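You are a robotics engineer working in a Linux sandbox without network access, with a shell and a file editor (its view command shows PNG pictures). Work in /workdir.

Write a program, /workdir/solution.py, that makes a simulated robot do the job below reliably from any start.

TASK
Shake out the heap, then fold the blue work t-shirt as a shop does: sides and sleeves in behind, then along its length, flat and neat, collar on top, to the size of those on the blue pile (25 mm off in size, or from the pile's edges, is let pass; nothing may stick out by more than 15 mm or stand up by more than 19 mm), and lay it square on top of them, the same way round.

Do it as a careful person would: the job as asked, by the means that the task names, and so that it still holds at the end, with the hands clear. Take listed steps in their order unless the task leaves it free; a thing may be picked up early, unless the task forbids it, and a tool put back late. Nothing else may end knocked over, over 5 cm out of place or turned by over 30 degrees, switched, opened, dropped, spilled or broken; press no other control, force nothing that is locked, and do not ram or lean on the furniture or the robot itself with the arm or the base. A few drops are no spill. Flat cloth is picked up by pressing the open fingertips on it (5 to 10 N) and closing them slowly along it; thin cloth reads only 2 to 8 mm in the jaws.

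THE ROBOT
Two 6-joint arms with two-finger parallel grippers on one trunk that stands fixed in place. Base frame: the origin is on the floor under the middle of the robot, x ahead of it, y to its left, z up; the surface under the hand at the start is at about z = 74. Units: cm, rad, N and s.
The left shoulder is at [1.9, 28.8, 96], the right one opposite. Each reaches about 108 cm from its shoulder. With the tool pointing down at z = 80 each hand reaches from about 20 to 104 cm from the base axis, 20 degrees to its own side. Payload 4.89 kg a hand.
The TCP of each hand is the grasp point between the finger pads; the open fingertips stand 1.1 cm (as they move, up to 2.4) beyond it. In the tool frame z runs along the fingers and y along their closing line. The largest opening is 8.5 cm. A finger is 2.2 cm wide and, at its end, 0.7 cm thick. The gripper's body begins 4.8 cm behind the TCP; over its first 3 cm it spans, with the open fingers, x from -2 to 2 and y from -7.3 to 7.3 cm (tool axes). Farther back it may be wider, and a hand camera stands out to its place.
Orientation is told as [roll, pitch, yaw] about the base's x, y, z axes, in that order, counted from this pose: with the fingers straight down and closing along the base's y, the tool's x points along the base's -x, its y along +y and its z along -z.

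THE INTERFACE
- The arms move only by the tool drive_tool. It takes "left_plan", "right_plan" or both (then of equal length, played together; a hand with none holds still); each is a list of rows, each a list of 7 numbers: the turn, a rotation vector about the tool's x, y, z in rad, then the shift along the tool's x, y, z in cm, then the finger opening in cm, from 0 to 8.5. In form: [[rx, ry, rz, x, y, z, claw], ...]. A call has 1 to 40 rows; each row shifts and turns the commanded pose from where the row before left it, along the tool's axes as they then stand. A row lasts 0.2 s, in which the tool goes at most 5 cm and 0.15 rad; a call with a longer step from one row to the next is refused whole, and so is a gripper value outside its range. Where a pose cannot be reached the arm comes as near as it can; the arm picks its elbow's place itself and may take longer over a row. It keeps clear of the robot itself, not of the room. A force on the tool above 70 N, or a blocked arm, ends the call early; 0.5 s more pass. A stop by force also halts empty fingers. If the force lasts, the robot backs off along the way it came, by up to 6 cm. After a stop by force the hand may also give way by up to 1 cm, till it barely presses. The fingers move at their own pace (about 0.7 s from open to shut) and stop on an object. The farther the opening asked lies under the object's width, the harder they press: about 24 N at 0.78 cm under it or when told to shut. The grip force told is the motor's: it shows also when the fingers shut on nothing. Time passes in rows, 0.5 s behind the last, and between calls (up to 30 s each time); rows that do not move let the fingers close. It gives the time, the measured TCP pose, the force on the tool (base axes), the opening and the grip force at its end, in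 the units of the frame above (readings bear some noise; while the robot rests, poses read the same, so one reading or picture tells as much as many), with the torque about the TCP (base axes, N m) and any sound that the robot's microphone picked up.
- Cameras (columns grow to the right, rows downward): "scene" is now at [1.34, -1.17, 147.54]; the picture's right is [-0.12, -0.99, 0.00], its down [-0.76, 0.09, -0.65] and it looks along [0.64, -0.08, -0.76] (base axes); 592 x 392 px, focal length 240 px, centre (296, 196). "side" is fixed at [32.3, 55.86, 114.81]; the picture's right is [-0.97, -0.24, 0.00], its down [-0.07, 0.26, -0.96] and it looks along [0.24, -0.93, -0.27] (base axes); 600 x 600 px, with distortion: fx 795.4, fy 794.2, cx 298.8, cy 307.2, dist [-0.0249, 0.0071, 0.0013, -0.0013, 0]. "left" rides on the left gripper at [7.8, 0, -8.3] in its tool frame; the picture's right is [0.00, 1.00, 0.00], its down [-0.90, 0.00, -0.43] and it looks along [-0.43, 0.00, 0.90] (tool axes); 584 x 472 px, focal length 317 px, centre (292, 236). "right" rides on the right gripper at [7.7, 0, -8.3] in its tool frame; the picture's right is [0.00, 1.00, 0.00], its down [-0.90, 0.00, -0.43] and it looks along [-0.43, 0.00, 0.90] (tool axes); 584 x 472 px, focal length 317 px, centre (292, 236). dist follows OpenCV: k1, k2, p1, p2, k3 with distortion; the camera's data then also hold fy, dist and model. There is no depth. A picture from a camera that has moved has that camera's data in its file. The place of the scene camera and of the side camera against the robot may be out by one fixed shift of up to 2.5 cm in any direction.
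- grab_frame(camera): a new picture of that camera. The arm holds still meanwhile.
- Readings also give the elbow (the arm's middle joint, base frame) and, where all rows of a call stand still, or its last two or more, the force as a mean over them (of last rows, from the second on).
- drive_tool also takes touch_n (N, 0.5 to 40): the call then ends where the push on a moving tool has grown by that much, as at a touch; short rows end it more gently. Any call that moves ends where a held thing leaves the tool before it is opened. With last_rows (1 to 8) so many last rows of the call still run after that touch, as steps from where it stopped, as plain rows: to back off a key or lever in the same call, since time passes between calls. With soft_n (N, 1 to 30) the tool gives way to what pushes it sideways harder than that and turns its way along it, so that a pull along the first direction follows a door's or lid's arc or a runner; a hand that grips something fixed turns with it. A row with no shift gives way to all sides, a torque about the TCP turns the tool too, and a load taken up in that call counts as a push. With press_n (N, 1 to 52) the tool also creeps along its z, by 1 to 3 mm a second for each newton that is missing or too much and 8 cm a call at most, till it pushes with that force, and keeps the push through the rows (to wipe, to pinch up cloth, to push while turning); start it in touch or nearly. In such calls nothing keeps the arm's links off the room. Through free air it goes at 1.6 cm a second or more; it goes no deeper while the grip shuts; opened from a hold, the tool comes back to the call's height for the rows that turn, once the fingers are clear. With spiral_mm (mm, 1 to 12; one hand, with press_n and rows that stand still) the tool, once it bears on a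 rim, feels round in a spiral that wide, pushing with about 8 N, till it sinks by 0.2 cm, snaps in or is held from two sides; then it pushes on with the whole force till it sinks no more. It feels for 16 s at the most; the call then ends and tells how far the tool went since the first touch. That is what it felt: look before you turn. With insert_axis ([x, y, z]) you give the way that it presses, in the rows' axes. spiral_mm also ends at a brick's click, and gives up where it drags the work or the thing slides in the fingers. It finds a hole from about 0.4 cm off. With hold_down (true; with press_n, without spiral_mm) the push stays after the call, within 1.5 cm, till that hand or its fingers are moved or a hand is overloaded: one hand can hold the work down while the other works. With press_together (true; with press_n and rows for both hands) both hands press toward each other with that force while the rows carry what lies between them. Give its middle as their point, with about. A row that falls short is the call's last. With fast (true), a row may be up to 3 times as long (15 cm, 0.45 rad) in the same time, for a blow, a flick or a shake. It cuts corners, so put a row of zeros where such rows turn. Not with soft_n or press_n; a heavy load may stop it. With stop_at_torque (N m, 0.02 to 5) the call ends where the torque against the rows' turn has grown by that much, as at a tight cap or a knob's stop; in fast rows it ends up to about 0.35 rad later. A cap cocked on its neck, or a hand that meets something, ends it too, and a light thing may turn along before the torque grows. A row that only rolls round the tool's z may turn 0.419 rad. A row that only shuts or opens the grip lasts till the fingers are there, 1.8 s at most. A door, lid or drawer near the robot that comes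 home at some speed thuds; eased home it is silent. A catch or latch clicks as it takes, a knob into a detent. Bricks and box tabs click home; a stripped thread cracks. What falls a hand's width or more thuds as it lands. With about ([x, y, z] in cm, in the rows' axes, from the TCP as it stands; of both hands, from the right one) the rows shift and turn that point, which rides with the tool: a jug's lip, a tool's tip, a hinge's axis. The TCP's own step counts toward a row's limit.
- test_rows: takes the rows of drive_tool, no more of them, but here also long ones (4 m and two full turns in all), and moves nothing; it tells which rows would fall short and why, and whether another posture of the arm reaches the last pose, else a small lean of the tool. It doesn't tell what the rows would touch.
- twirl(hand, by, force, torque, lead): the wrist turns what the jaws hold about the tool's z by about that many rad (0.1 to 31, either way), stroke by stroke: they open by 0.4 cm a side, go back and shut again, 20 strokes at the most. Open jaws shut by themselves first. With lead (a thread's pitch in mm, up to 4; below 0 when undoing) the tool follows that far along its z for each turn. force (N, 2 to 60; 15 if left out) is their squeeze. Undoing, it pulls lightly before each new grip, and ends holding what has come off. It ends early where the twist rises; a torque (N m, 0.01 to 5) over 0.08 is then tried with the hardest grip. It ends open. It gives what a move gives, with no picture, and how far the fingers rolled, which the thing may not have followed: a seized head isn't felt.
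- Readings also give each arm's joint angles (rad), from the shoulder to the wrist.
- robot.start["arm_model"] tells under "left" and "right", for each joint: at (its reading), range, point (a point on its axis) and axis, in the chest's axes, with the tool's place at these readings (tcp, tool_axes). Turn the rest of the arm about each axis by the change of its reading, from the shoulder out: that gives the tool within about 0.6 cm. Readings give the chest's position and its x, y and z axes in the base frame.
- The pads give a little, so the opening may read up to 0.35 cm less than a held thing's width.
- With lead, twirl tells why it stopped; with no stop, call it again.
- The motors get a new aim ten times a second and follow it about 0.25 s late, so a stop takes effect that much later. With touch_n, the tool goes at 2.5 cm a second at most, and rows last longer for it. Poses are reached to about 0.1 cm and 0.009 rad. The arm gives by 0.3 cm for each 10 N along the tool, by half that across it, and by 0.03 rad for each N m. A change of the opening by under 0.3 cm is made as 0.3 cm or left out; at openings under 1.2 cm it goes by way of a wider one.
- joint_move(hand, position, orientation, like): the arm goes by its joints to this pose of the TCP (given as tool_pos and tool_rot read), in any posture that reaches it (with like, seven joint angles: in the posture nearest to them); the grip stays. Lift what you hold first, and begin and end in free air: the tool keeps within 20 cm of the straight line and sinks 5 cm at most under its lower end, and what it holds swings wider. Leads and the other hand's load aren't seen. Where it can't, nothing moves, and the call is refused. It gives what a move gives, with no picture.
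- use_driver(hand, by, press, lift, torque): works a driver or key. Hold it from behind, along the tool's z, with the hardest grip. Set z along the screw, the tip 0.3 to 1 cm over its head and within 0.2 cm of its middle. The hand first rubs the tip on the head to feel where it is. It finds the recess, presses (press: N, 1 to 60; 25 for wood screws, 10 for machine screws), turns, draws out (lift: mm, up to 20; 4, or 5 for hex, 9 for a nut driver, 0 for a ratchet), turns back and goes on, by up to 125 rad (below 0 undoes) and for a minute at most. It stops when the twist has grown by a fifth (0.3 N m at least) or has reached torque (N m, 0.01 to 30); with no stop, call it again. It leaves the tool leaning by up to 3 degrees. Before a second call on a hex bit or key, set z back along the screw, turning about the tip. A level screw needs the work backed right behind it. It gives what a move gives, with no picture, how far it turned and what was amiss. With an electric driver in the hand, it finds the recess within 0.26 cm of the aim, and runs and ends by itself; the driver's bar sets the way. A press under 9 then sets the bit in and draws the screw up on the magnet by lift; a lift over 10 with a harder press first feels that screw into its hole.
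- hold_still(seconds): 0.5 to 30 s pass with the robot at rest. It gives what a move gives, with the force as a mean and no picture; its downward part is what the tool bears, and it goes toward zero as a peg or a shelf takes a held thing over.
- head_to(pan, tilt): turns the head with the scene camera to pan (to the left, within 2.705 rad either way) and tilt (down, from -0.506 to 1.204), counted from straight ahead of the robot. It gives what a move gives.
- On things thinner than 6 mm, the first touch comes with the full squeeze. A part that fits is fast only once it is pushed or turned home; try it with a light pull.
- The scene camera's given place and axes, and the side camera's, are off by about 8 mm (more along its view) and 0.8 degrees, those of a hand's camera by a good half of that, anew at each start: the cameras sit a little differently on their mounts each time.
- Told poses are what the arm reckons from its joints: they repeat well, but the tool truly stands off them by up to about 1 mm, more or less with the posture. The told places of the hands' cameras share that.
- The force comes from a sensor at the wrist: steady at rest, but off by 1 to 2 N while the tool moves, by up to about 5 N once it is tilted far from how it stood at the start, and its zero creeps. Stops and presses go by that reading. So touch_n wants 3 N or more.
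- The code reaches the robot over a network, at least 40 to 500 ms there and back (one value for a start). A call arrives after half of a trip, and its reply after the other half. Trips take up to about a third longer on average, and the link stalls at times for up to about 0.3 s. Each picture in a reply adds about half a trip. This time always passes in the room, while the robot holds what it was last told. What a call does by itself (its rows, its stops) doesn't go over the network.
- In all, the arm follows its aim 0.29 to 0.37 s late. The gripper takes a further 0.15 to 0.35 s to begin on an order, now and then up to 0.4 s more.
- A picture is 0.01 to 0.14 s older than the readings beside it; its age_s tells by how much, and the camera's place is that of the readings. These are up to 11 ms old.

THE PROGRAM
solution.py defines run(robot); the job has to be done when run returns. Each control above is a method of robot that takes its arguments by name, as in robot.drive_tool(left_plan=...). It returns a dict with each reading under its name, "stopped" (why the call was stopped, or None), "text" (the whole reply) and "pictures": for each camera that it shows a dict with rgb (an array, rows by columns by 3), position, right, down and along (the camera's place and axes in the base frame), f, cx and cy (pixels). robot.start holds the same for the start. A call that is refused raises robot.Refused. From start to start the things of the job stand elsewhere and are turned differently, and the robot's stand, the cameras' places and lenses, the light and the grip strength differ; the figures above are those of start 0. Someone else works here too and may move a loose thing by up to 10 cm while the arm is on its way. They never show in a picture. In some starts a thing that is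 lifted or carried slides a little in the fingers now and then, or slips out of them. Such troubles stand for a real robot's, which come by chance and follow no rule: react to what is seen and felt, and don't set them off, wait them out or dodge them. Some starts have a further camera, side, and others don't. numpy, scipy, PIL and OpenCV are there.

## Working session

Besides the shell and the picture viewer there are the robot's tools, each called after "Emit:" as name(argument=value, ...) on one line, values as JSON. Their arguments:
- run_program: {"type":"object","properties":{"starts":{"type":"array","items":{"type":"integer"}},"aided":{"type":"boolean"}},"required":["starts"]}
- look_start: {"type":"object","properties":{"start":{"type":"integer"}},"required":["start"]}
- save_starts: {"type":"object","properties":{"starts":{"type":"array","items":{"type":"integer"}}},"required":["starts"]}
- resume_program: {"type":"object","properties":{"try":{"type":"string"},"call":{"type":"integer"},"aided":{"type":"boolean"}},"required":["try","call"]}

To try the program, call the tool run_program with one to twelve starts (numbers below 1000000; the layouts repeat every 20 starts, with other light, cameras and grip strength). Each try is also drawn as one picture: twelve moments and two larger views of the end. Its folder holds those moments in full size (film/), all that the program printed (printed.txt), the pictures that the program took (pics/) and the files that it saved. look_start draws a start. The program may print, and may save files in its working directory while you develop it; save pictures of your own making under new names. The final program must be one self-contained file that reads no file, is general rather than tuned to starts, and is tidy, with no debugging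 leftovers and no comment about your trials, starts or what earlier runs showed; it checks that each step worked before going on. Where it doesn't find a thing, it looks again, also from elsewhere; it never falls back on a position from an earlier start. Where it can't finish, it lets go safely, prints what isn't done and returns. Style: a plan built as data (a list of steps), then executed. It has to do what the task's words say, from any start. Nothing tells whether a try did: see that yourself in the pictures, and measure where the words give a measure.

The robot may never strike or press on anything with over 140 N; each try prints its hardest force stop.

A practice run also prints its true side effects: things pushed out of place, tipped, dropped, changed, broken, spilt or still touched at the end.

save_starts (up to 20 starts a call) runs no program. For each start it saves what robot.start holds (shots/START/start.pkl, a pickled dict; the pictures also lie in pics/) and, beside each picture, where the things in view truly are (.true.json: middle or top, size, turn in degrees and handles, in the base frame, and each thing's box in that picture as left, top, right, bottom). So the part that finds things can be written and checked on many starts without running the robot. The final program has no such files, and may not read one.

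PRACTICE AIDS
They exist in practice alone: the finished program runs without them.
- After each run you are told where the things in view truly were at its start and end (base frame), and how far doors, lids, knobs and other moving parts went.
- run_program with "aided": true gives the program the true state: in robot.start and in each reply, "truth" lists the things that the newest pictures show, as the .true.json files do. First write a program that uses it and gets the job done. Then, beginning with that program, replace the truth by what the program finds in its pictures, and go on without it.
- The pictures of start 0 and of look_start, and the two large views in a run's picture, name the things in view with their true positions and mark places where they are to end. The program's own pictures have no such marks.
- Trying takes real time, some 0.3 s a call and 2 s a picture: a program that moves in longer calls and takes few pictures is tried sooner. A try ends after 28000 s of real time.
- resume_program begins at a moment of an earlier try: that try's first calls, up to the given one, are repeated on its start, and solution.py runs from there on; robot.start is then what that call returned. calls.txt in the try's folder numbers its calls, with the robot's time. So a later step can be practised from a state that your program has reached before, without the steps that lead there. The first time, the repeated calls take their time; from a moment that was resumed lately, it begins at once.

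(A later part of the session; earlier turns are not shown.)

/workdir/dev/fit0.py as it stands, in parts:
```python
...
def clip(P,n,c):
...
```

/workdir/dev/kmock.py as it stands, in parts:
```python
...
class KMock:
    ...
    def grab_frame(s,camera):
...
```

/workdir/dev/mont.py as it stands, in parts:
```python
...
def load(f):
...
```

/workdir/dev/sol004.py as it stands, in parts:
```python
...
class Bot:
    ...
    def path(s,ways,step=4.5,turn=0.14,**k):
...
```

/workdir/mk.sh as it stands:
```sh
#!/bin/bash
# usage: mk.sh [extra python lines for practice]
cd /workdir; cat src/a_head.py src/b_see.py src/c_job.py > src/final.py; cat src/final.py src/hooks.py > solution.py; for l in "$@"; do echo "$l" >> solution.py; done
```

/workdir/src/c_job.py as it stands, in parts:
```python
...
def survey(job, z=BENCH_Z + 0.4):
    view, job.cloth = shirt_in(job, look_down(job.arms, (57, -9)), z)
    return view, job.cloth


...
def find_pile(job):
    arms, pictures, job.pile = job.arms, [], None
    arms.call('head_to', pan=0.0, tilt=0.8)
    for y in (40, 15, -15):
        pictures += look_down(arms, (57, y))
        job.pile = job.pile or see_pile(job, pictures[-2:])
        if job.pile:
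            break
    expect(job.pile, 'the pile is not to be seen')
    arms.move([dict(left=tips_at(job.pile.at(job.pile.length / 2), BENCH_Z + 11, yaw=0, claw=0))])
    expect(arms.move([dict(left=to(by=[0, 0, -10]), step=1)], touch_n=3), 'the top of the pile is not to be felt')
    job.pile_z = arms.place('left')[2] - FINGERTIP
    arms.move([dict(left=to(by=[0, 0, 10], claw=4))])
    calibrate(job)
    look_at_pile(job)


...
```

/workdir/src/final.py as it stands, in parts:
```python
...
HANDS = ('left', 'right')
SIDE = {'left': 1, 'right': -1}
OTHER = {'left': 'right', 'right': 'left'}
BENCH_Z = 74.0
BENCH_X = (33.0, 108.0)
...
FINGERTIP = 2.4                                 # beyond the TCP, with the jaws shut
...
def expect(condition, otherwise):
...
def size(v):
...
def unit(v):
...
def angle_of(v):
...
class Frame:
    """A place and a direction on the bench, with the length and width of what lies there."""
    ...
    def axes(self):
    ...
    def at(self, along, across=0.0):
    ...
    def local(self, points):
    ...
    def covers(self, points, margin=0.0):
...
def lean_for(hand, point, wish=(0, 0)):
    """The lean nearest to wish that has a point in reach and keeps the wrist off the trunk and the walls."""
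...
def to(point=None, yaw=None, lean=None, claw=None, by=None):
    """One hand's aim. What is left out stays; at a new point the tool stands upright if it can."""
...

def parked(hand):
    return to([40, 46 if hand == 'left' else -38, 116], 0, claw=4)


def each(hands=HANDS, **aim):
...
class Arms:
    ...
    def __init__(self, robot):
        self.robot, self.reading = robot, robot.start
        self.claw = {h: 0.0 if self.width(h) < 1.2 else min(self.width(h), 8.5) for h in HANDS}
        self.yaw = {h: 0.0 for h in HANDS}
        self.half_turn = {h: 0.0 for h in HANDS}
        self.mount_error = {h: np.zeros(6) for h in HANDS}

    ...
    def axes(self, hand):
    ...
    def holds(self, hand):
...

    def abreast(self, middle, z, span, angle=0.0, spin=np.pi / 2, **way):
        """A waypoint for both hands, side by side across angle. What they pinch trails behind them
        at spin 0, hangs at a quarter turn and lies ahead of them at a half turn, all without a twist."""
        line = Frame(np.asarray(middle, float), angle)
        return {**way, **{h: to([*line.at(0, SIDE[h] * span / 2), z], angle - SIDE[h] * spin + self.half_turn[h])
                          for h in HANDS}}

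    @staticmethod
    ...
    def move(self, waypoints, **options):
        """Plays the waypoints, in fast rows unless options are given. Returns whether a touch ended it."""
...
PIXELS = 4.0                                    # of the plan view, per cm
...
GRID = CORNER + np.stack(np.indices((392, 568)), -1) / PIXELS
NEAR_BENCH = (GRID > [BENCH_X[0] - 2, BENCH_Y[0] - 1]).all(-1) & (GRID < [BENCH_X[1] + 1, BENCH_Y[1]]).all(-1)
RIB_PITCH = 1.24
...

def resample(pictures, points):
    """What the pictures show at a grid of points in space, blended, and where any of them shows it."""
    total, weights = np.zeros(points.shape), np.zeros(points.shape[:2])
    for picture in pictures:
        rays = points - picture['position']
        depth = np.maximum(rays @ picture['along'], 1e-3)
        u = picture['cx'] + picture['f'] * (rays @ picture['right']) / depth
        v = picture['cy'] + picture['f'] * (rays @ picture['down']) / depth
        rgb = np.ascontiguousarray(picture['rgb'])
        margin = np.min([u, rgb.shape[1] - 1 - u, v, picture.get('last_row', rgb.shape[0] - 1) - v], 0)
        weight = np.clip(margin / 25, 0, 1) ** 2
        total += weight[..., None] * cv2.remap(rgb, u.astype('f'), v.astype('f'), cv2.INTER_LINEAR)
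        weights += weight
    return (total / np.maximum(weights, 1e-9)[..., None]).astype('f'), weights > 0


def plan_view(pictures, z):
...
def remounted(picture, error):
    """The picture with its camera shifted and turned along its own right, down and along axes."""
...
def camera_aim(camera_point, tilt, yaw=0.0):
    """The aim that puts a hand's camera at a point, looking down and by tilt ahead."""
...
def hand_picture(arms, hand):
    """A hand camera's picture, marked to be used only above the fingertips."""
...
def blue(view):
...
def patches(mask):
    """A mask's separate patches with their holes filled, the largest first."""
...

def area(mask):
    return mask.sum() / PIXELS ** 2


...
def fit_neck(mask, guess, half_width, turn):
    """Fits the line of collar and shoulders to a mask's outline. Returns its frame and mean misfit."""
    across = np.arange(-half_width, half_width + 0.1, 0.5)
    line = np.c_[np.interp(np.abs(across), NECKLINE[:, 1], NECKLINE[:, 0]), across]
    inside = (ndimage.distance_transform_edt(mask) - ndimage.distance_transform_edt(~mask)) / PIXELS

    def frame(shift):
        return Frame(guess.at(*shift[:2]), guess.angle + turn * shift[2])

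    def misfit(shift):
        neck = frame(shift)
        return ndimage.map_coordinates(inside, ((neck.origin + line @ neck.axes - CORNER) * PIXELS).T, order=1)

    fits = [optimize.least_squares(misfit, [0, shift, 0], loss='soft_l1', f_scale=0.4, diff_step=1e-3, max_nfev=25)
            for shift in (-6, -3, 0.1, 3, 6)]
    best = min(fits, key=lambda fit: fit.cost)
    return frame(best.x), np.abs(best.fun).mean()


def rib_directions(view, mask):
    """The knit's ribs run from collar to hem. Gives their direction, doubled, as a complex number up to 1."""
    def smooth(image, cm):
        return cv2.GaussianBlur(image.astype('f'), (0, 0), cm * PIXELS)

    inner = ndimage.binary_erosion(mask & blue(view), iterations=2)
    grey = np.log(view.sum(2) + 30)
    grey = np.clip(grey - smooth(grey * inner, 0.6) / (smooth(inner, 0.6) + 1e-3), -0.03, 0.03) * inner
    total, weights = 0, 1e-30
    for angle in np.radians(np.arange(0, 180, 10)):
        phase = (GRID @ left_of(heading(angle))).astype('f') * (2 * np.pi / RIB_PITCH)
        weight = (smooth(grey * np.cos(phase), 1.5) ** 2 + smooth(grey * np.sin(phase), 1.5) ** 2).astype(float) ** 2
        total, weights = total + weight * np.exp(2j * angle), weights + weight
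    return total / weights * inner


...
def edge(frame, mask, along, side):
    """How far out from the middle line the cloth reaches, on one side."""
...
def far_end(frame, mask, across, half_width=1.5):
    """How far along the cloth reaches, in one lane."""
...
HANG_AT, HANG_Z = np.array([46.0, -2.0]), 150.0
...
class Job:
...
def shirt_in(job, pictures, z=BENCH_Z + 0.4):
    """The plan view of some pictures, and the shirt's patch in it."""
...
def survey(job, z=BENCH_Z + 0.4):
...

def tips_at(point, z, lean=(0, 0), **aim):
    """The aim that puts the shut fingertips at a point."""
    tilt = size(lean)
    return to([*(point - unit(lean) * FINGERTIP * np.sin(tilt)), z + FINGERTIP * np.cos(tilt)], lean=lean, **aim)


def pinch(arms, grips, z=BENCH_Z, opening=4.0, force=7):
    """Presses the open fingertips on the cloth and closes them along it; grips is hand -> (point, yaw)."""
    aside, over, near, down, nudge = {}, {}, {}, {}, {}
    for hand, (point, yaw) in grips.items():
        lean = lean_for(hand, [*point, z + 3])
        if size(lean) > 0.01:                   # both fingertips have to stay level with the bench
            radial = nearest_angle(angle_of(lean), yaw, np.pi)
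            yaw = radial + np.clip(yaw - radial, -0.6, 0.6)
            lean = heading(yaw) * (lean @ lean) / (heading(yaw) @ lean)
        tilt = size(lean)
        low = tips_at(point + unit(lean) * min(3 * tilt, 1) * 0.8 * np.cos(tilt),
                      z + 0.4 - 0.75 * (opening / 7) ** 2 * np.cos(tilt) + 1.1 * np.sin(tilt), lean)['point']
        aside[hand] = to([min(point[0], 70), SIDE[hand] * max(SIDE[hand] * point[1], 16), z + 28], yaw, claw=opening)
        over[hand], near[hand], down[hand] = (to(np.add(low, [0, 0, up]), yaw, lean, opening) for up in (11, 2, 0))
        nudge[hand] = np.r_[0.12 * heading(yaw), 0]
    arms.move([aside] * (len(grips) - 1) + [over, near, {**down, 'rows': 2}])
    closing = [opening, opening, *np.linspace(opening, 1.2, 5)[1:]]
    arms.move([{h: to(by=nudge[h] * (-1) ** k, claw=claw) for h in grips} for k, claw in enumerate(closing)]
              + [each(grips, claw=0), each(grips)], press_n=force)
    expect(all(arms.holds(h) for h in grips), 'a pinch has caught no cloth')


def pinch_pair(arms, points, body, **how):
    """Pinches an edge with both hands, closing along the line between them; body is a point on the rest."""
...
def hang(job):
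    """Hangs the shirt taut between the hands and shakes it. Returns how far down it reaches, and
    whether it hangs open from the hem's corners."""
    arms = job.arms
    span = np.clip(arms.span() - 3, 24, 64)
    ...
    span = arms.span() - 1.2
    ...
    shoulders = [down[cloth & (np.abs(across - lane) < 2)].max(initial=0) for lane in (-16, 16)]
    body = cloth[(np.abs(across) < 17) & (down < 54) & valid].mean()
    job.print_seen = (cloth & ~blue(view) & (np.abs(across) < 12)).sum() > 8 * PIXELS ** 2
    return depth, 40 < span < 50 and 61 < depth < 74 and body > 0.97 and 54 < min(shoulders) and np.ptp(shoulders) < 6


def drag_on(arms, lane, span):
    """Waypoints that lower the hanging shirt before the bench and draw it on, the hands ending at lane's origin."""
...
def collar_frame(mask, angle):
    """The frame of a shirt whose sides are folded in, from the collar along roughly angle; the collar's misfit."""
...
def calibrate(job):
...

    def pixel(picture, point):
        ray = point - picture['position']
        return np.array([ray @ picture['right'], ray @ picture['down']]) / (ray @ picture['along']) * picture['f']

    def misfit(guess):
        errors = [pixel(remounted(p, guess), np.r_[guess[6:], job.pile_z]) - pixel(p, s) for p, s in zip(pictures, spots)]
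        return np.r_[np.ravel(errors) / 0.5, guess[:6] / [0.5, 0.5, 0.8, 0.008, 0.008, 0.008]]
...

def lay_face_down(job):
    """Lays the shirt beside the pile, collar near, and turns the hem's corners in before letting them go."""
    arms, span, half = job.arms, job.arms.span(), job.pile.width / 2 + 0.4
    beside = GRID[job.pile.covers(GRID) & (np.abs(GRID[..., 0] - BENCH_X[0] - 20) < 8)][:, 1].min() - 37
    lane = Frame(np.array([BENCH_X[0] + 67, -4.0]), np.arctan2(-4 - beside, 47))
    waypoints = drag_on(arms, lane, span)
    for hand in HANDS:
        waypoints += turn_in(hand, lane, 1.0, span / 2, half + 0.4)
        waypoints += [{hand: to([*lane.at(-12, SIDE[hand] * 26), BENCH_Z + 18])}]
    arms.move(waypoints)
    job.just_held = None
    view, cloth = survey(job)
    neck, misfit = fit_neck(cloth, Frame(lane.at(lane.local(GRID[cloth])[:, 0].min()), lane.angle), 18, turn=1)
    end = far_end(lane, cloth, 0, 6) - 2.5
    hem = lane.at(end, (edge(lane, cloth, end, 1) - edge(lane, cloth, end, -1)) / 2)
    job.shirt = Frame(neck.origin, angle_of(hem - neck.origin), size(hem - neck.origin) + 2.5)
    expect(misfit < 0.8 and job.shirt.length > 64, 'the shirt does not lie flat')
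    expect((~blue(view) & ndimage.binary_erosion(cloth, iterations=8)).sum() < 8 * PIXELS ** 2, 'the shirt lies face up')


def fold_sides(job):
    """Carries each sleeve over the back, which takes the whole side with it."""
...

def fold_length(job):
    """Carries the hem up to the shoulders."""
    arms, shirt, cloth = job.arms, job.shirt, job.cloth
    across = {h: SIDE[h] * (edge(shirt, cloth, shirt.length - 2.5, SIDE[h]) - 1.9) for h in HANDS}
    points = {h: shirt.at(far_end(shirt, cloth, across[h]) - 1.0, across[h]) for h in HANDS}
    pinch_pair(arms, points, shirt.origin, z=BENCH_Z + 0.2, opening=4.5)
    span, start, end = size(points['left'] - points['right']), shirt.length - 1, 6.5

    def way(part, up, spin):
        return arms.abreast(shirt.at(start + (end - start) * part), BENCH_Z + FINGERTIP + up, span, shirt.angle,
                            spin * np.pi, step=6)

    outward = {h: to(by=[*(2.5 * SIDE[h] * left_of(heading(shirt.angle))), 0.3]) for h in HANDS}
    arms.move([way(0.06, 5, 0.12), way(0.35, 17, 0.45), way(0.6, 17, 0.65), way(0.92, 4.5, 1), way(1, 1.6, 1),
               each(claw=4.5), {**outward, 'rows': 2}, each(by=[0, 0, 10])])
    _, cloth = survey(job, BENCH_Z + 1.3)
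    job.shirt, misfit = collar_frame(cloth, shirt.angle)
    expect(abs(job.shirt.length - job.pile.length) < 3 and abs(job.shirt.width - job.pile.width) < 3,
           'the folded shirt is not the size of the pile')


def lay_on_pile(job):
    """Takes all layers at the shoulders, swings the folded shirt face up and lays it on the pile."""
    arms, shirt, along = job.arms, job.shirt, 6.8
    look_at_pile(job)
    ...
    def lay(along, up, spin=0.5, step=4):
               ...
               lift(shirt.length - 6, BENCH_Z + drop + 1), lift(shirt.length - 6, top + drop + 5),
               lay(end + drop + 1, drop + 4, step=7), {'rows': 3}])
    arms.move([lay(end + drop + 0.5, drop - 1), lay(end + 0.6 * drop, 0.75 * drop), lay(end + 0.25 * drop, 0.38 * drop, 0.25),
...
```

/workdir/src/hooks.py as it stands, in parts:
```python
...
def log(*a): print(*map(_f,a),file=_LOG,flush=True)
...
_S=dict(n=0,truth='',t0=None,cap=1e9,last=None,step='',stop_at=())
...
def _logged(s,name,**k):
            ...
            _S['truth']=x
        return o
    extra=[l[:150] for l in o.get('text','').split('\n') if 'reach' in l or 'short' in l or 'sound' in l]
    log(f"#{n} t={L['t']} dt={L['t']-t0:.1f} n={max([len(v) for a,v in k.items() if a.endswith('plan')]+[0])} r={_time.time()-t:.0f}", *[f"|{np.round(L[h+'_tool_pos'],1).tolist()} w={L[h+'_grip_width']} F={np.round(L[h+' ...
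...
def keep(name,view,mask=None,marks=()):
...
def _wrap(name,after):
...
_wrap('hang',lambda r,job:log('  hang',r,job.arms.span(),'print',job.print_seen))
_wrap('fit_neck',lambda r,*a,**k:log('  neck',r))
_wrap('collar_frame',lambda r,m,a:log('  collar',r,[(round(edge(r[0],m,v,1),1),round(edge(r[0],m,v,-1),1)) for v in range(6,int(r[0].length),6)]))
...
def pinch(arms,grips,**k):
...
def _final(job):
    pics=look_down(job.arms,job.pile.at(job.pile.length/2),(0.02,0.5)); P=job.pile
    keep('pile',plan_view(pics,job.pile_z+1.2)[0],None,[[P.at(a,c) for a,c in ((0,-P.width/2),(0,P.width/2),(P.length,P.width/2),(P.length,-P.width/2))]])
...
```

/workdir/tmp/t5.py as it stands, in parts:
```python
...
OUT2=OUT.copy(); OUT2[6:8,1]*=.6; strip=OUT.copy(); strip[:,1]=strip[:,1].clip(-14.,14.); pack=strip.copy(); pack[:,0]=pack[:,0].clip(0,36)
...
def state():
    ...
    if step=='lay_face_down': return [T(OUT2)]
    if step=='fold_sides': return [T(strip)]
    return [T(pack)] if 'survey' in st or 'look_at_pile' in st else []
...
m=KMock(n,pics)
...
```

```bash
cd /workdir; cp -r src tmp/src_010; python - <<'E'
import re
def sub(f,a,b):
    s=open(f).read(); assert s.count(a)==1,(f,a,s.count(a)); open(f,'w').write(s.replace(a,b))
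def subdef(f,name,new):
    s=open(f).read(); m=re.search(r'^def '+name+r'\(.*?(?=^\S)',s,re.S|re.M); assert m,name
    open(f,'w').write(s[:m.start()]+new.strip('\n')+'\n\n\n'+s[m.end():])
A,B,C='src/a_head.py','src/b_see.py','src/c_job.py'
sub(A,"to([40, 46 if hand == 'left' else -38, 116], 0, claw=4)","to([38, 46 if hand == 'left' else -38, 132], 0, claw=4)")
sub(A,"self.mount_error = {h: np.zeros(6) for h in HANDS}","self.mount_error = {camera: np.zeros(6) for camera in (*HANDS, 'scene')}")
sub(A,'''    def abreast(self, middle, z, span, angle=0.0, spin=np.pi / 2, **way):
        """A waypoint for both hands, side by side across angle. What they pinch trails behind them
        at spin 0, hangs at a quarter turn and lies ahead of them at a half turn, all without a twist."""
        line = Frame(np.asarray(middle, float), angle)
        return {**way, **{h: to([*line.at(0, SIDE[h] * span / 2), z], angle - SIDE[h] * spin + self.half_turn[h])
                          for h in HANDS}}
''','''    def abreast(self, middle, z, span, angle=0.0, spin=np.pi / 2, inward=0.0, **way):
        """A waypoint for both hands, side by side across angle, with the fingers tipped inward. What they
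        pinch trails behind them at spin 0, hangs at a quarter turn and lies ahead of them at a half turn."""
        line = Frame(np.asarray(middle, float), angle)
        return {**way, **{h: tips_at(line.at(0, SIDE[h] * span / 2), z - FINGERTIP, -SIDE[h] * inward * line.axes[1],
                                     yaw=angle - SIDE[h] * spin + self.half_turn[h]) for h in HANDS}}
''')
sub(A,'''def parked(hand):''','''def tips_at(point, z, lean=(0, 0), **aim):
    """The aim that puts the shut fingertips at a point."""
    tilt = size(lean)
    return to([*(point - unit(lean) * FINGERTIP * np.sin(tilt)), z + FINGERTIP * np.cos(tilt)], lean=lean, **aim)


def parked(hand):''')
s=open(C).read(); s=re.sub(r'def tips_at\(.*?(?=^def pinch\()','',s,flags=re.S|re.M); open(C,'w').write(s)
sub(B,"GRID > [BENCH_X[0] - 2,","GRID > [BENCH_X[0] - 4,")
subdef(B,'resample','''
def project(picture, points):
    """The columns and rows at which a picture shows points in space."""
    rays = points - picture['position']
    scale = picture['f'] / np.maximum(rays @ picture['along'], 1e-3)
    return np.array([picture['cx'] + scale * (rays @ picture['right']), picture['cy'] + scale * (rays @ picture['down'])])


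def resample(pictures, points):
    """What the pictures show at a grid of points in space, blended, and where any of them shows it."""
    total, weights = np.zeros(points.shape), np.zeros(points.shape[:2])
    for picture in pictures:
        u, v = project(picture, points)
        rgb = np.ascontiguousarray(picture['rgb'])
        margin = np.min([u, rgb.shape[1] - 1 - u, v, picture.get('last_row', rgb.shape[0] - 1) - v], 0)
        weight = np.clip(margin / 25, 0, 1) ** 2
        total += weight[..., None] * cv2.remap(rgb, u.astype('f'), v.astype('f'), cv2.INTER_LINEAR)
        weights += weight
    return (total / np.maximum(weights, 1e-9)[..., None]).astype('f'), weights > 0
''')
subdef(B,'look_down','''
def scene_picture(arms):
    return remounted(arms.picture('scene'), arms.mount_error['scene'])


def look_down(arms, over, tilts=(0.0, 0.66)):
    """Two pictures from the left hand's camera, high over a point, with the right hand out of the way."""
    pictures = []
    for ahead, tilt in zip((-7, 0), tilts):
        arms.move([dict(left=camera_aim([over[0] + ahead, over[1], 126], tilt), right=parked('right'))])
        pictures.append(hand_picture(arms, 'left'))
    return pictures
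''')
sub(B,'''def area(mask):''','''def depth_in(mask):
    """How many pixels inside a mask's outline each pixel lies; below 0 outside."""
    return ndimage.distance_transform_edt(mask) - ndimage.distance_transform_edt(~mask)


def align_scene(arms, cloth):
    """Finds the error in the scene camera's place, from the shirt's outline as a hand's camera has seen it."""
    picture = arms.picture('scene')
    inside = depth_in(ndimage.binary_closing(blue(picture['rgb'].astype('f')), iterations=2))
    outline = GRID[cloth & ~ndimage.binary_erosion(cloth)][::5]
    outline = np.c_[outline, np.full(len(outline), BENCH_Z + 0.4)]

    def misfit(error):
        off = ndimage.map_coordinates(inside, project(remounted(picture, error), outline)[::-1], order=1, mode='nearest')
        return np.r_[off, error / [1.0, 1.0, 1.0, 0.01, 0.01, 0.01]]

    arms.mount_error['scene'] = optimize.least_squares(misfit, np.zeros(6), loss='soft_l1', x_scale='jac').x


def area(mask):''')
sub(B,"inside = (ndimage.distance_transform_edt(mask) - ndimage.distance_transform_edt(~mask)) / PIXELS","inside = depth_in(mask) / PIXELS")
sub(B,'''    total, weights = 0, 1e-30
''','''    places, total, weights = np.stack(np.indices(mask.shape), -1) / PIXELS, 0, 1e-30
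''')
sub(B,"phase = (GRID @ left_of","phase = (places @ left_of")
sub(C,'''    def pixel(picture, point):
        ray = point - picture['position']
        return np.array([ray @ picture['right'], ray @ picture['down']]) / (ray @ picture['along']) * picture['f']

''','')
sub(C,"errors = [pixel(remounted(p, guess), np.r_[guess[6:], job.pile_z]) - pixel(p, s) for p, s in zip(pictures, spots)]",
      "errors = [project(remounted(p, guess), np.r_[guess[6:], job.pile_z]) - project(p, s) for p, s in zip(pictures, spots)]")
sub(C,"z + 0.4 - 0.75 *","z + 0.75 - 0.75 *")
sub(C,'''    body = cloth[(np.abs(across) < 17) & (down < 54) & valid].mean()
''','''    body = (np.abs(across) < 15) & (down < 48) & valid
    upright = rib_directions(view, cloth)[body].real.mean()
''')
sub(C,"return depth, 40 < span < 50 and 61 < depth < 74 and body > 0.97 and 54 < min(shoulders) and np.ptp(shoulders) < 6",
      "return depth, 42 < span < 51 and 58 < depth < 74 and min(shoulders) > 49 and cloth[body].mean() > 0.95 and upright > 0.6")
subdef(C,'turn_in','''
def over_crease(hand, frame, side, along, across, crease, lean=0.0):
    """Waypoints that carry a pinched edge over a crease parallel to the middle line."""
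    reach, outward = across - crease, side * frame.axes[1]
    return [{hand: tips_at(frame.at(along, side * (crease + out * reach)), BENCH_Z + up, outward * lean * part), 'step': 5}
            for out, up, part in ((0.5, 0.5 * reach, 0.3), (-0.25, 0.58 * reach, 0.7), (-1, 1.2 + lean / 2, 1))]


def stroke_flat(hand, inward):
    """Waypoints that let go of a turned-in edge and lay it over with the outer finger."""
    return [{hand: to(claw=3.5)}, {hand: to(by=[*(2 * inward), 0.4]), 'rows': 2}, {hand: to(by=[0, 0, 9])}]
''')
subdef(C,'lay_face_down','''
def lay_face_down(job):
    """Lays the shirt beside the pile, collar near, and turns the hem's corners in before letting them go."""
    arms, span = job.arms, job.arms.span()
    beside = GRID[job.pile.covers(GRID) & (np.abs(GRID[..., 0] - BENCH_X[0] - 18) < 8)][:, 1].min() - 36
    lane = Frame(np.array([BENCH_X[0] + 65, -4.0]), np.arctan2(-4 - beside, 47))
    waypoints = drag_on(arms, lane, span)
    for hand in HANDS:
        waypoints += over_crease(hand, lane, SIDE[hand], -0.5, span / 2, job.pile.width / 2 + 1.0)
        waypoints += stroke_flat(hand, -SIDE[hand] * lane.axes[1]) + [{hand: to([*lane.at(-12, SIDE[hand] * 26), BENCH_Z + 18])}]
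    arms.move(waypoints)
    job.just_held = None
    view, cloth = survey(job)
    neck, misfit = fit_neck(cloth, Frame(lane.at(lane.local(GRID[cloth])[:, 0].min()), lane.angle), 18, turn=1)
    end = far_end(lane, cloth, 0, 6) - 2.5
    hem = lane.at(end, (edge(lane, cloth, end, 1) - edge(lane, cloth, end, -1)) / 2)
    job.shirt = Frame(neck.origin, angle_of(hem - neck.origin), size(hem - neck.origin) + 2.5)
    expect(misfit < 0.8 and job.shirt.length > 64, 'the shirt does not lie flat')
    expect((~blue(view) & ndimage.binary_erosion(cloth, iterations=8)).sum() < 8 * PIXELS ** 2, 'the shirt lies face up')
''')
subdef(C,'fold_sides','''
def fold_side(job, side):
    """Carries a sleeve over the back, which takes the whole side with it, and draws it on till the crease is
    right. The hand from the other side does it, so that the head keeps the crease in view."""
    arms, shirt, half = job.arms, job.shirt, job.pile.width / 2
    hand, outward = 'right' if side > 0 else 'left', side * job.shirt.axes[1]
    along = 3 + max(range(12, 20), key=lambda along: edge(shirt, job.cloth, along, side))
    across = edge(shirt, job.cloth, along, side) - 1.4
    arms.move([{OTHER[hand]: parked(OTHER[hand])}])
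    pinch(arms, {hand: (shirt.at(along, side * across), shirt.angle)}, opening=3.5)
    arms.move(over_crease(hand, shirt, side, along, across, half + 1.0, lean=0.5))
    for _ in range(2):
        _, cloth = shirt_in(job, [scene_picture(arms)], BENCH_Z + 0.9)
        shoulder, armpit = (np.clip(np.mean([edge(shirt, cloth, along, side) for along in band]) - half, 0, 3)
                            for band in ((7, 9, 11), (26, 30, 34)))
        if max(shoulder, armpit) < 0.5:
            break
        arms.move([{hand: to(by=[*(1.2 * (shoulder - armpit) * shirt.axes[0] - (shoulder + armpit) * outward), 0]), 'step': 2}])
    expect(arms.holds(hand), 'the sleeve has slipped from the hand')
    arms.move(stroke_flat(hand, -outward))


def fold_sides(job):
    arms = job.arms
    arms.move([dict(left=parked('left'))])
    align_scene(arms, job.cloth)
    for side in (1, -1):
        fold_side(job, side)
    _, cloth = survey(job, BENCH_Z + 0.9)
    job.shirt, misfit = collar_frame(cloth, job.shirt.angle)
    expect(misfit < 1.0 and abs(job.shirt.width - job.pile.width) < 2.5, 'the sides have not folded in evenly')
''')
subdef(C,'fold_length','''
def fold_length(job):
    """Carries the hem up to the shoulders, with the fingers tipped inward so that the sides stay turned in."""
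    arms, shirt, cloth = job.arms, job.shirt, job.cloth
    across = {h: SIDE[h] * (edge(shirt, cloth, shirt.length - 3, SIDE[h]) - 1.5) for h in HANDS}
    points = {h: shirt.at(far_end(shirt, cloth, across[h] * 0.7) - 1.5, across[h]) for h in HANDS}
    pinch_pair(arms, points, shirt.origin, z=BENCH_Z + 0.2, opening=4.5)
    span, fold = size(points['left'] - points['right']), job.pile.length + 0.9
    reach = shirt.length - 1.5 - fold

    def way(out, up, spin, inward=0.8):
        return arms.abreast(shirt.at(fold + out * reach), BENCH_Z + FINGERTIP + up, span, shirt.angle, spin * np.pi, inward, step=6)

    arms.move([way(0.88, 5, 0.1, 0.2), way(0.5, 0.6 * reach, 0.3, 0.6), way(0.04, 0.9 * reach, 0.5),
               way(-0.45, 0.64 * reach, 0.75), way(-0.87, 0.27 * reach, 1), way(-1, 2.6, 1)])
    expect(all(arms.holds(h) for h in HANDS), 'the hem has slipped from a hand')
    outward = {h: to(by=[*(4 * SIDE[h] * shirt.axes[1]), 1.5]) for h in HANDS}
    arms.move([each(claw=2.5), {**outward, 'rows': 3}, each(by=[0, 0, 12])])
    _, cloth = survey(job, BENCH_Z + 1.5)
    job.shirt, misfit = collar_frame(cloth, shirt.angle)
    expect(abs(job.shirt.length - job.pile.length) < 3 and abs(job.shirt.width - job.pile.width) < 3,
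           'the folded shirt is not the size of the pile')
''')
sub(C,"arms, shirt, along = job.arms, job.shirt, 6.8","arms, shirt, along = job.arms, job.shirt, 7.4")
sub(C,"lay(end + drop + 1, drop + 4, step=7), {'rows': 3}])","lay(end + drop + 1, drop + 4, step=6), {'rows': 7}])")
sub('src/hooks.py',"_wrap('fit_neck'","_wrap('align_scene',lambda r,arms,c:log('  scene',arms.mount_error['scene']*[10,10,10,1000,1000,1000]))\n_wrap('shirt_in',lambda r,job,p,*a:(keep('scene',*r),log('  edges',[(round(edge(job.shirt,r[1],v,1),1),round(edge(job.shirt,r[1],v,-1),1)) for v in (7,11,18,26,34,42,50,58,64)])) if _S['step']=='fold_sides' and len(p)==1 else 0)\n_wrap('fit_neck'")
E
./mk.sh; cat > tmp/t8.py <<'E'
import sys,pickle,glob; sys.path.insert(0,'src'); sys.path.insert(0,'dev')
from final import *
for n in (38,50,62,74):
    p=pickle.load(open(f'runs/010_start4/p{n:03d}.pkl','rb'))['pic']
    down, across = np.meshgrid(np.arange(12, 85, 1 / PIXELS), np.arange(-30, 19, 1 / PIXELS), indexing='ij')
    view, valid = resample([p], np.dstack([np.full(down.shape, HANG_AT[0]), HANG_AT[1] + across, HANG_Z - FINGERTIP - down]))
    cloth=patches(blue(view)&valid)[0]; body = (np.abs(across) < 15) & (down < 48) & valid
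    r=rib_directions(view, cloth); print(n,r[body].mean(),r[body&(down<30)].mean())
E
python tmp/t8.py; for n in 4 0 7; do python tmp/t5.py $n; done; grep -v "^#" tmp/m/log.txt | tail -32 | cut -c1-200
```

```text
38 (0.9185981890906018+0.0005476536809920205j) (0.959397754241495+0.008017340520745079j)
50 (0.7496590671165878+0.5731539552069594j) (0.759679345877649+0.5841475785112848j)
62 (0.9279046400598836+0.009143842702742783j) (0.9501721411868198+0.021568047402771837j)
74 (0.9685379798455983+0.0684507552192233j) (0.956017646389926+0.060971797469858854j)
t 8.4
t 8.600000000000001
t 8.600000000000001
STEP find_pile None
  pile None 77.0
  pile None 77.0
  pile None 77.0
SETBACK find_pile the pile is not to be seen
```

```bash
cd /workdir; cat > dev/ed.py <<'E'
import re
A,B,C,H='/workdir/src/a_head.py','/workdir/src/b_see.py','/workdir/src/c_job.py','/workdir/src/hooks.py'
def sub(f,a,b):
    s=open(f).read(); assert s.count(a)==1,(f,a,s.count(a)); open(f,'w').write(s.replace(a,b))
def subdef(f,name,new):
    s=open(f).read(); m=re.search(r'^def '+name+r'\(.*?(?=^\S|\Z)',s,re.S|re.M); assert m,name
    open(f,'w').write(s[:m.start()]+(new.strip('\n')+'\n\n\n' if new.strip() else '')+s[m.end():])
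E
python - <<'E'
import sys; sys.path.insert(0,'dev')
from ed import *
subdef(B,'look_down','''
def look_down(arms, over, tilts=(0.19, 0.72)):
    """Pictures from the left hand's camera, high over a point, with the right hand out of the way."""
    pictures = []
    for tilt in tilts:
        arms.move([dict(left=camera_aim([*over, 126], tilt), right=parked('right'))])
        pictures.append(hand_picture(arms, 'left'))
    return pictures
''')
sub(C,"look_down(job.arms, (57, -9))","look_down(job.arms, (53, -9))")
sub(C,"look_down(arms, (57, y))","look_down(arms, (53, y))")
sub(C,"    upright = rib_directions(view, cloth)[body].real.mean()\n","    upright = abs(np.angle(rib_directions(view, cloth)[body].mean())) < 0.3\n")
sub(C,"and upright > 0.6","and upright")
E
./mk.sh;  for n in 4 0 7 9 13; do python tmp/t5.py $n; done; grep -v "^#" tmp/m/log.txt | tail -32 | cut -c1-200
```

```text
call 84 ['move', 'pinch', 'pinch', 'pinch_pair'] {'arms': (7, [2.6, 0.0, 4.0])}
call 85 ['move', 'pinch', 'pinch', 'pinch_pair'] {'arms': (4, [3.8, 0.0, 4.0])}
call 86 ['move', 'hang', 'g', 'hang'] {'arms': (0, [2.6, 0.0, 4.0])}
call 122 ['move', 'fold_length', 'g', 'run'] {'right short': (15, 1.9, array([ 47., -26.,  78.]))}
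call 123 ['move', 'fold_length', 'g', 'run'] {'right short': (5, 2.2, array([ 48., -30.,  92.])), 'right wall': (5, array([ 37., -55., 114.]))}
call 124 ['move', 'look_down', 'survey', 'g'] {'right wall': (2, array([ 33., -53., 128.]))}
The shirt lies folded on the pile.
t 239.09999999999997
call 84 ['move', 'pinch', 'pinch', 'pinch_pair'] {'arms': (7, [2.4, 0.0, 4.0])}
call 85 ['move', 'pinch', 'pinch', 'pinch_pair'] {'arms': (0, [3.7, 0.0, 4.0])}
call 86 ['move', 'hang', 'g', 'hang'] {'arms': (0, [2.4, 0.0, 4.0])}
call 122 ['move', 'fold_length', 'g', 'run'] {'right short': (15, 2.0, array([ 46., -27.,  78.])), 'right wall': (15, array([ 36., -53., 100.]))}
call 123 ['move', 'fold_length', 'g', 'run'] {'right wall': (5, array([ 36., -56., 114.])), 'right short': (5, 2.2, array([ 47., -31.,  92.]))}
call 124 ['move', 'look_down', 'survey', 'g'] {'right wall': (2, array([ 32., -53., 128.]))}
The shirt lies folded on the pile.
t 239.29999999999998
call 84 ['move', 'pinch', 'pinch', 'pinch_pair'] {'arms': (7, [2.4, 0.0, 4.0])}
call 85 ['move', 'pinch', 'pinch', 'pinch_pair'] {'arms': (0, [3.7, 0.0, 4.0])}
call 86 ['move', 'hang', 'g', 'hang'] {'arms': (0, [2.5, 0.0, 4.0])}
call 119 ['move', 'fold_length', 'g', 'run'] {'right short': (15, 2.0, array([ 46., -27.,  78.])), 'right wall': (15, array([ 36., -53., 100.]))}
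call 120 ['move', 'fold_length', 'g', 'run'] {'right wall': (5, array([ 36., -56., 114.])), 'right short': (5, 2.2, array([ 46., -31.,  92.]))}
call 121 ['move', 'look_down', 'survey', 'g'] {'right wall': (2, array([ 32., -53., 128.]))}
The shirt lies folded on the pile.
t 236.69999999999993
call 84 ['move', 'pinch', 'pinch', 'pinch_pair'] {'arms': (7, [2.4, 0.0, 4.0])}
call 85 ['move', 'pinch', 'pinch', 'pinch_pair'] {'arms': (0, [3.7, 0.0, 4.0])}
call 86 ['move', 'hang', 'g', 'hang'] {'arms': (0, [2.4, 0.0, 4.0])}
call 119 ['move', 'fold_length', 'g', 'run'] {'right short': (15, 2.0, array([ 46., -27.,  78.])), 'right wall': (15, array([ 36., -53., 100.]))}
call 120 ['move', 'fold_length', 'g', 'run'] {'right wall': (5, array([ 36., -56., 114.])), 'right short': (5, 2.2, array([ 47., -31.,  92.]))}
call 121 ['move', 'look_down', 'survey', 'g'] {'right wall': (2, array([ 32., -53., 128.]))}
The shirt lies folded on the pile.
t 236.29999999999995
call 84 ['move', 'pinch', 'pinch', 'pinch_pair'] {'arms': (7, [2.6, 0.0, 4.0])}
call 85 ['move', 'pinch', 'pinch', 'pinch_pair'] {'arms': (4, [3.8, 0.0, 4.0])}
call 86 ['move', 'hang', 'g', 'hang'] {'arms': (0, [2.6, 0.0, 4.0])}
call 119 ['move', 'fold_length', 'g', 'run'] {'right short': (15, 1.9, array([ 47., -26.,  78.]))}
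call 120 ['move', 'fold_length', 'g', 'run'] {'right short': (5, 2.2, array([ 48., -30.,  92.])), 'right wall': (5, array([ 38., -55., 114.]))}
call 121 ['move', 'look_down', 'survey', 'g'] {'right wall': (2, array([ 33., -53., 128.]))}
The shirt lies folded on the pile.
t 236.29999999999995
  pinch (right) (([53.7,4.0],0.51))
  pinch (left) (([56.7,-9.4],0.19))
  pinch (right) (([57.1,-12.9],-0.11))
  hang (62.25,False) 71.43 print False
STEP take_hem None
  pinch (left,right) (([43.9,-4.1],-2.27),([86.8,-39.9],0.87))
  hang (82.0,False) 67.22 print False
  pinch (left,right) (([43.4,9.4],-3.15),([43.1,-35.4],3.14))
  hang (83.25,False) 46.37 print False
STEP turn_round None
  pinch (left,right) (([86.9,6.4],-1.57),([41.3,6.4],1.57))
  hang (84.75,False) 45.32 print False
STEP lay_face_down None
  neck (F(35.9,-14.0,8.4deg,0.0x0.0),0.27)
STEP fold_sides F(35.9,-14.0,8.6deg,69.4x0.0)
  scene [11.9,67.1,-19.7,82.8,55.3,-462.1]
  pinch (right) (([49.9,20.2],0.15))
  edges ((2.8,23.7),(4.3,26.6),(6.7,29.9),(9.7,27.8),(12.5,24.8),(15.5,21.5),(18.3,18.2),(18.1,15.1),(11.3,12.6))
  pinch (left) (([59.5,-42.8],0.15))
  edges ((2.8,23.7),(4.3,26.6),(6.7,29.9),(9.7,27.8),(12.5,24.8),(15.5,21.5),(18.3,18.2),(18.1,15.1),(11.3,12.6))
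  edges ((2.8,23.7),(4.3,26.6),(6.7,29.9),(9.7,27.8),(12.5,24.8),(15.5,21.5),(18.3,18.2),(18.1,15.1),(11.3,12.6))
  neck (F(36.0,-13.8,9.1deg,0.0x0.0),0.57)
  collar (F(36.0,-14.1,9.1deg,68.8x27.7),0.57) ((13.0,12.9),(13.7,13.6),(13.8,13.8),(13.7,13.8),(13.8,13.7),(13.8,13.7),(13.8,13.8),(13.8,13.8),(13.7,13.7),(13.7,13.7),(13.7,13.8))
STEP fold_length F(36.0,-14.1,9.1deg,68.8x27.7)
  pinch (left,right) (([100.5,8.6],0.15),([104.3,-15.6],0.15))
  neck (F(36.2,-13.8,8.1deg,0.0x0.0),0.58)
  collar (F(36.2,-13.6,8.1deg,35.9x27.2),0.58) ((12.8,12.7),(13.4,13.7),(13.4,13.7),(13.5,13.6),(13.6,13.4))
STEP lay_on_pile F(36.2,-13.6,8.1deg,35.9x27.2)
  neck (F(76.8,47.2,187.5deg,0.0x0.0),0.23)
  collar (F(76.8,47.2,187.5deg,37.4x27.8),0.23) ((13.6,13.9),(13.7,13.8),(13.7,13.8),(13.7,13.6),(14.0,13.6),(14.1,13.8))
  pile F(76.8,47.2,187.5deg,37.4x27.8) 77.0
  pinch (left,right) (([41.9,-1.4],-3.0),([45.1,-24.1],3.28))
```

```bash
cd /workdir; python - <<'E'
import sys; sys.path.insert(0,'dev')
from ed import *
sub(C,"def way(out, up, spin, inward=0.8):","def way(out, up, spin, inward=0.62):")
sub(C,"{**outward, 'rows': 3}, each(by=[0, 0, 12])])","{**outward, 'rows': 3}, each(by=[0, 0, 12], lean=(0, 0))])")
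s=open('tmp/t5.py').read().replace("if step=='fold_sides': return [T(strip)]","if step=='fold_sides': return [T(OUT2 if 'align_scene' in st else strip)]"); open('tmp/t5.py','w').write(s)
E
./mk.sh;  for n in 4 0 7 9 13; do python tmp/t5.py $n | grep -v "call 8"; done; grep -v "^#" tmp/m/log.txt | tail -17 | cut -c1-200; sed -n '/^def _final/,/^for/p' src/hooks.py
```

```text
call 117 ['move', 'fold_length', 'g', 'run'] {'right wall': (3, array([ 37., -53., 103.]))}
The shirt lies folded on the pile.
t 233.89999999999992
call 117 ['move', 'fold_length', 'g', 'run'] {'right wall': (3, array([ 35., -53., 103.]))}
The shirt lies folded on the pile.
t 233.89999999999995
call 117 ['move', 'fold_length', 'g', 'run'] {'right wall': (3, array([ 35., -53., 103.]))}
The shirt lies folded on the pile.
t 233.89999999999992
call 117 ['move', 'fold_length', 'g', 'run'] {'right wall': (3, array([ 35., -53., 103.]))}
The shirt lies folded on the pile.
t 233.69999999999993
call 117 ['move', 'fold_length', 'g', 'run'] {'right wall': (3, array([ 37., -53., 103.]))}
The shirt lies folded on the pile.
t 233.49999999999994
STEP fold_sides F(35.9,-14.0,8.6deg,69.4x0.0)
  scene [5.0,-0.2,17.8,10.4,-6.3,10.2]
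  pinch (right) (([49.9,20.2],0.15))
  edges ((13.5,13.5),(13.6,13.6),(13.8,13.6),(13.7,13.6),(13.9,13.5),(13.9,13.4),(14.0,13.4),(14.1,13.3),(14.1,13.4))
  pinch (left) (([59.5,-42.8],0.15))
  edges ((13.5,13.5),(13.6,13.6),(13.8,13.6),(13.7,13.6),(13.9,13.5),(13.9,13.4),(14.0,13.4),(14.1,13.3),(14.1,13.4))
  neck (F(36.0,-13.8,9.1deg,0.0x0.0),0.58)
  collar (F(36.0,-14.1,9.1deg,68.8x27.7),0.58) ((12.9,12.7),(13.7,13.6),(13.8,13.8),(13.7,13.8),(13.8,13.7),(13.8,13.7),(13.8,13.8),(13.8,13.8),(13.7,13.8),(13.6,13.7),(13.6,13.8))
STEP fold_length F(36.0,-14.1,9.1deg,68.8x27.7)
  pinch (left,right) (([100.5,8.6],0.15),([104.3,-15.6],0.15))
  neck (F(36.2,-13.8,8.1deg,0.0x0.0),0.58)
  collar (F(36.2,-13.7,8.1deg,35.9x27.2),0.58) ((12.9,12.6),(13.5,13.6),(13.5,13.6),(13.6,13.5),(13.7,13.3))
STEP lay_on_pile F(36.2,-13.7,8.1deg,35.9x27.2)
  neck (F(76.8,47.3,187.5deg,0.0x0.0),0.23)
  collar (F(76.8,47.2,187.5deg,37.4x27.8),0.23) ((13.6,13.9),(13.7,13.9),(13.8,13.8),(13.7,13.7),(14.0,13.7),(14.1,13.8))
  pile F(76.8,47.2,187.5deg,37.4x27.8) 77.0
  pinch (left,right) (([41.9,-1.4],-3.0),([45.1,-24.1],3.28))
def _final(job):
    pics=look_down(job.arms,job.pile.at(job.pile.length/2),(0.02,0.5)); P=job.pile
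    keep('pile',plan_view(pics,job.pile_z+1.2)[0],None,[[P.at(a,c) for a,c in ((0,-P.width/2),(0,P.width/2),(P.length,P.width/2),(P.length,-P.width/2))]])
    job.arms.move([dict(left=camera_aim([P.at(P.length/2)[0],4,90],1.1,1.57))]); job.arms.picture('left')
for _s in PLAN: _step(_s)
```

```bash
cd /workdir; python - <<'E'
import sys; sys.path.insert(0,'dev')
from ed import *
subdef(H,'_final','''
def _side(job):
    P=job.pile; job.arms.move([dict(left=camera_aim([P.at(P.length/2)[0],4,84],1.35,1.57))]); job.arms.picture('left')
def _final(job):
    arms,P=job.arms,job.pile
    def top():
        pics=look_down(arms,P.at(P.length/2),(0.02,0.5))
        keep('pile',plan_view(pics,job.pile_z+1.8)[0],None,[[P.at(a,c) for a,c in ((0,-P.width/2),(0,P.width/2),(P.length,P.width/2),(P.length,-P.width/2))]])
    top(); _side(job)
    if not _S.get('press'): return
    arms.move([dict(left=to(by=[0,0,15]))])
    for a,c in ((P.length-2.5,P.width/2-2.5),(P.length-2.5,0),(P.length-2.5,2.5-P.width/2)):
        X=P.at(a,c); lean=lean_for('left',[*X,82])
        arms.move([dict(left=tips_at(X,job.pile_z+9,lean,yaw=0,claw=2.0)),dict(left=to(by=[0,0,-4]))])
        arms.move([dict(left=to(by=[0,0,-6]),step=1)],touch_n=12); arms.move([dict(left=to(by=[0,0,9]))]); arms.picture('left')
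    top(); _side(job)
''')
sub(H,"    return o\nArms.call","    if _S['step'] in _S.get('film',()) and name=='drive_tool' and min(L[h+'_tool_pos'][2] for h in HANDS)<100:\n        try: cv2.imwrite(f's{n:03d}.jpg',s.robot.grab_frame(camera='side')['pictures']['side']['rgb'][:,:,::-1])\n        except Exception as e: _S['film']=()\n    return o\nArms.call")
E
./mk.sh "_S['press']=1"; python tmp/t5.py 4 | tail -5; ./mk.sh "del PLAN[3]; del PLAN[1]" "_S.update(press=1,film=('fold_sides','fold_length'),stop_at=('take_hem','lay_face_down','fold_sides','fold_length','lay_on_pile'),go_on=('face up','evenly','size of'))"
```

```text
call 85 ['move', 'pinch', 'pinch', 'pinch_pair'] {'arms': (4, [3.8, 0.0, 4.0])}
call 86 ['move', 'hang', 'g', 'hang'] {'arms': (0, [2.6, 0.0, 4.0])}
call 117 ['move', 'fold_length', 'g', 'run'] {'right wall': (3, array([ 37., -53., 103.]))}
The shirt lies folded on the pile.
t 252.39999999999998
```

Emit:
resume_program(try="004_start4", call=30, aided=true)

```text
start 4: the program ran to its end; ended at 293 s after 127 calls; force stops 0; side effects: none; picture: runs/011_start4/film.png
truly, at the start (base frame, cm): blue work t-shirt middle [59.4, -6.6, 78.6], its own corners (two of the hem, then the upper outer ends) [[69.2, -10.9, 74.2], [66.0, -9.0, 74.1], [69.0, -2.7, 77.0], [69.0, -4.1, 74.4]], the middle of its top edge [53.6, -4.5, 81.9], 12% lying open
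truly, at the end (base frame, cm): blue work t-shirt middle [54.0, 53.5, 77.9], its own corners (two of the hem, then the upper outer ends) [[67.0, 40.3, 79.5], [68.2, 66.4, 75.1], [60.0, 53.1, 80.9], [29.7, 50.3, 68.1]], the middle of its top edge [60.6, 54.5, 81.1], 34% lying open
The shirt lies folded on the pile.
```

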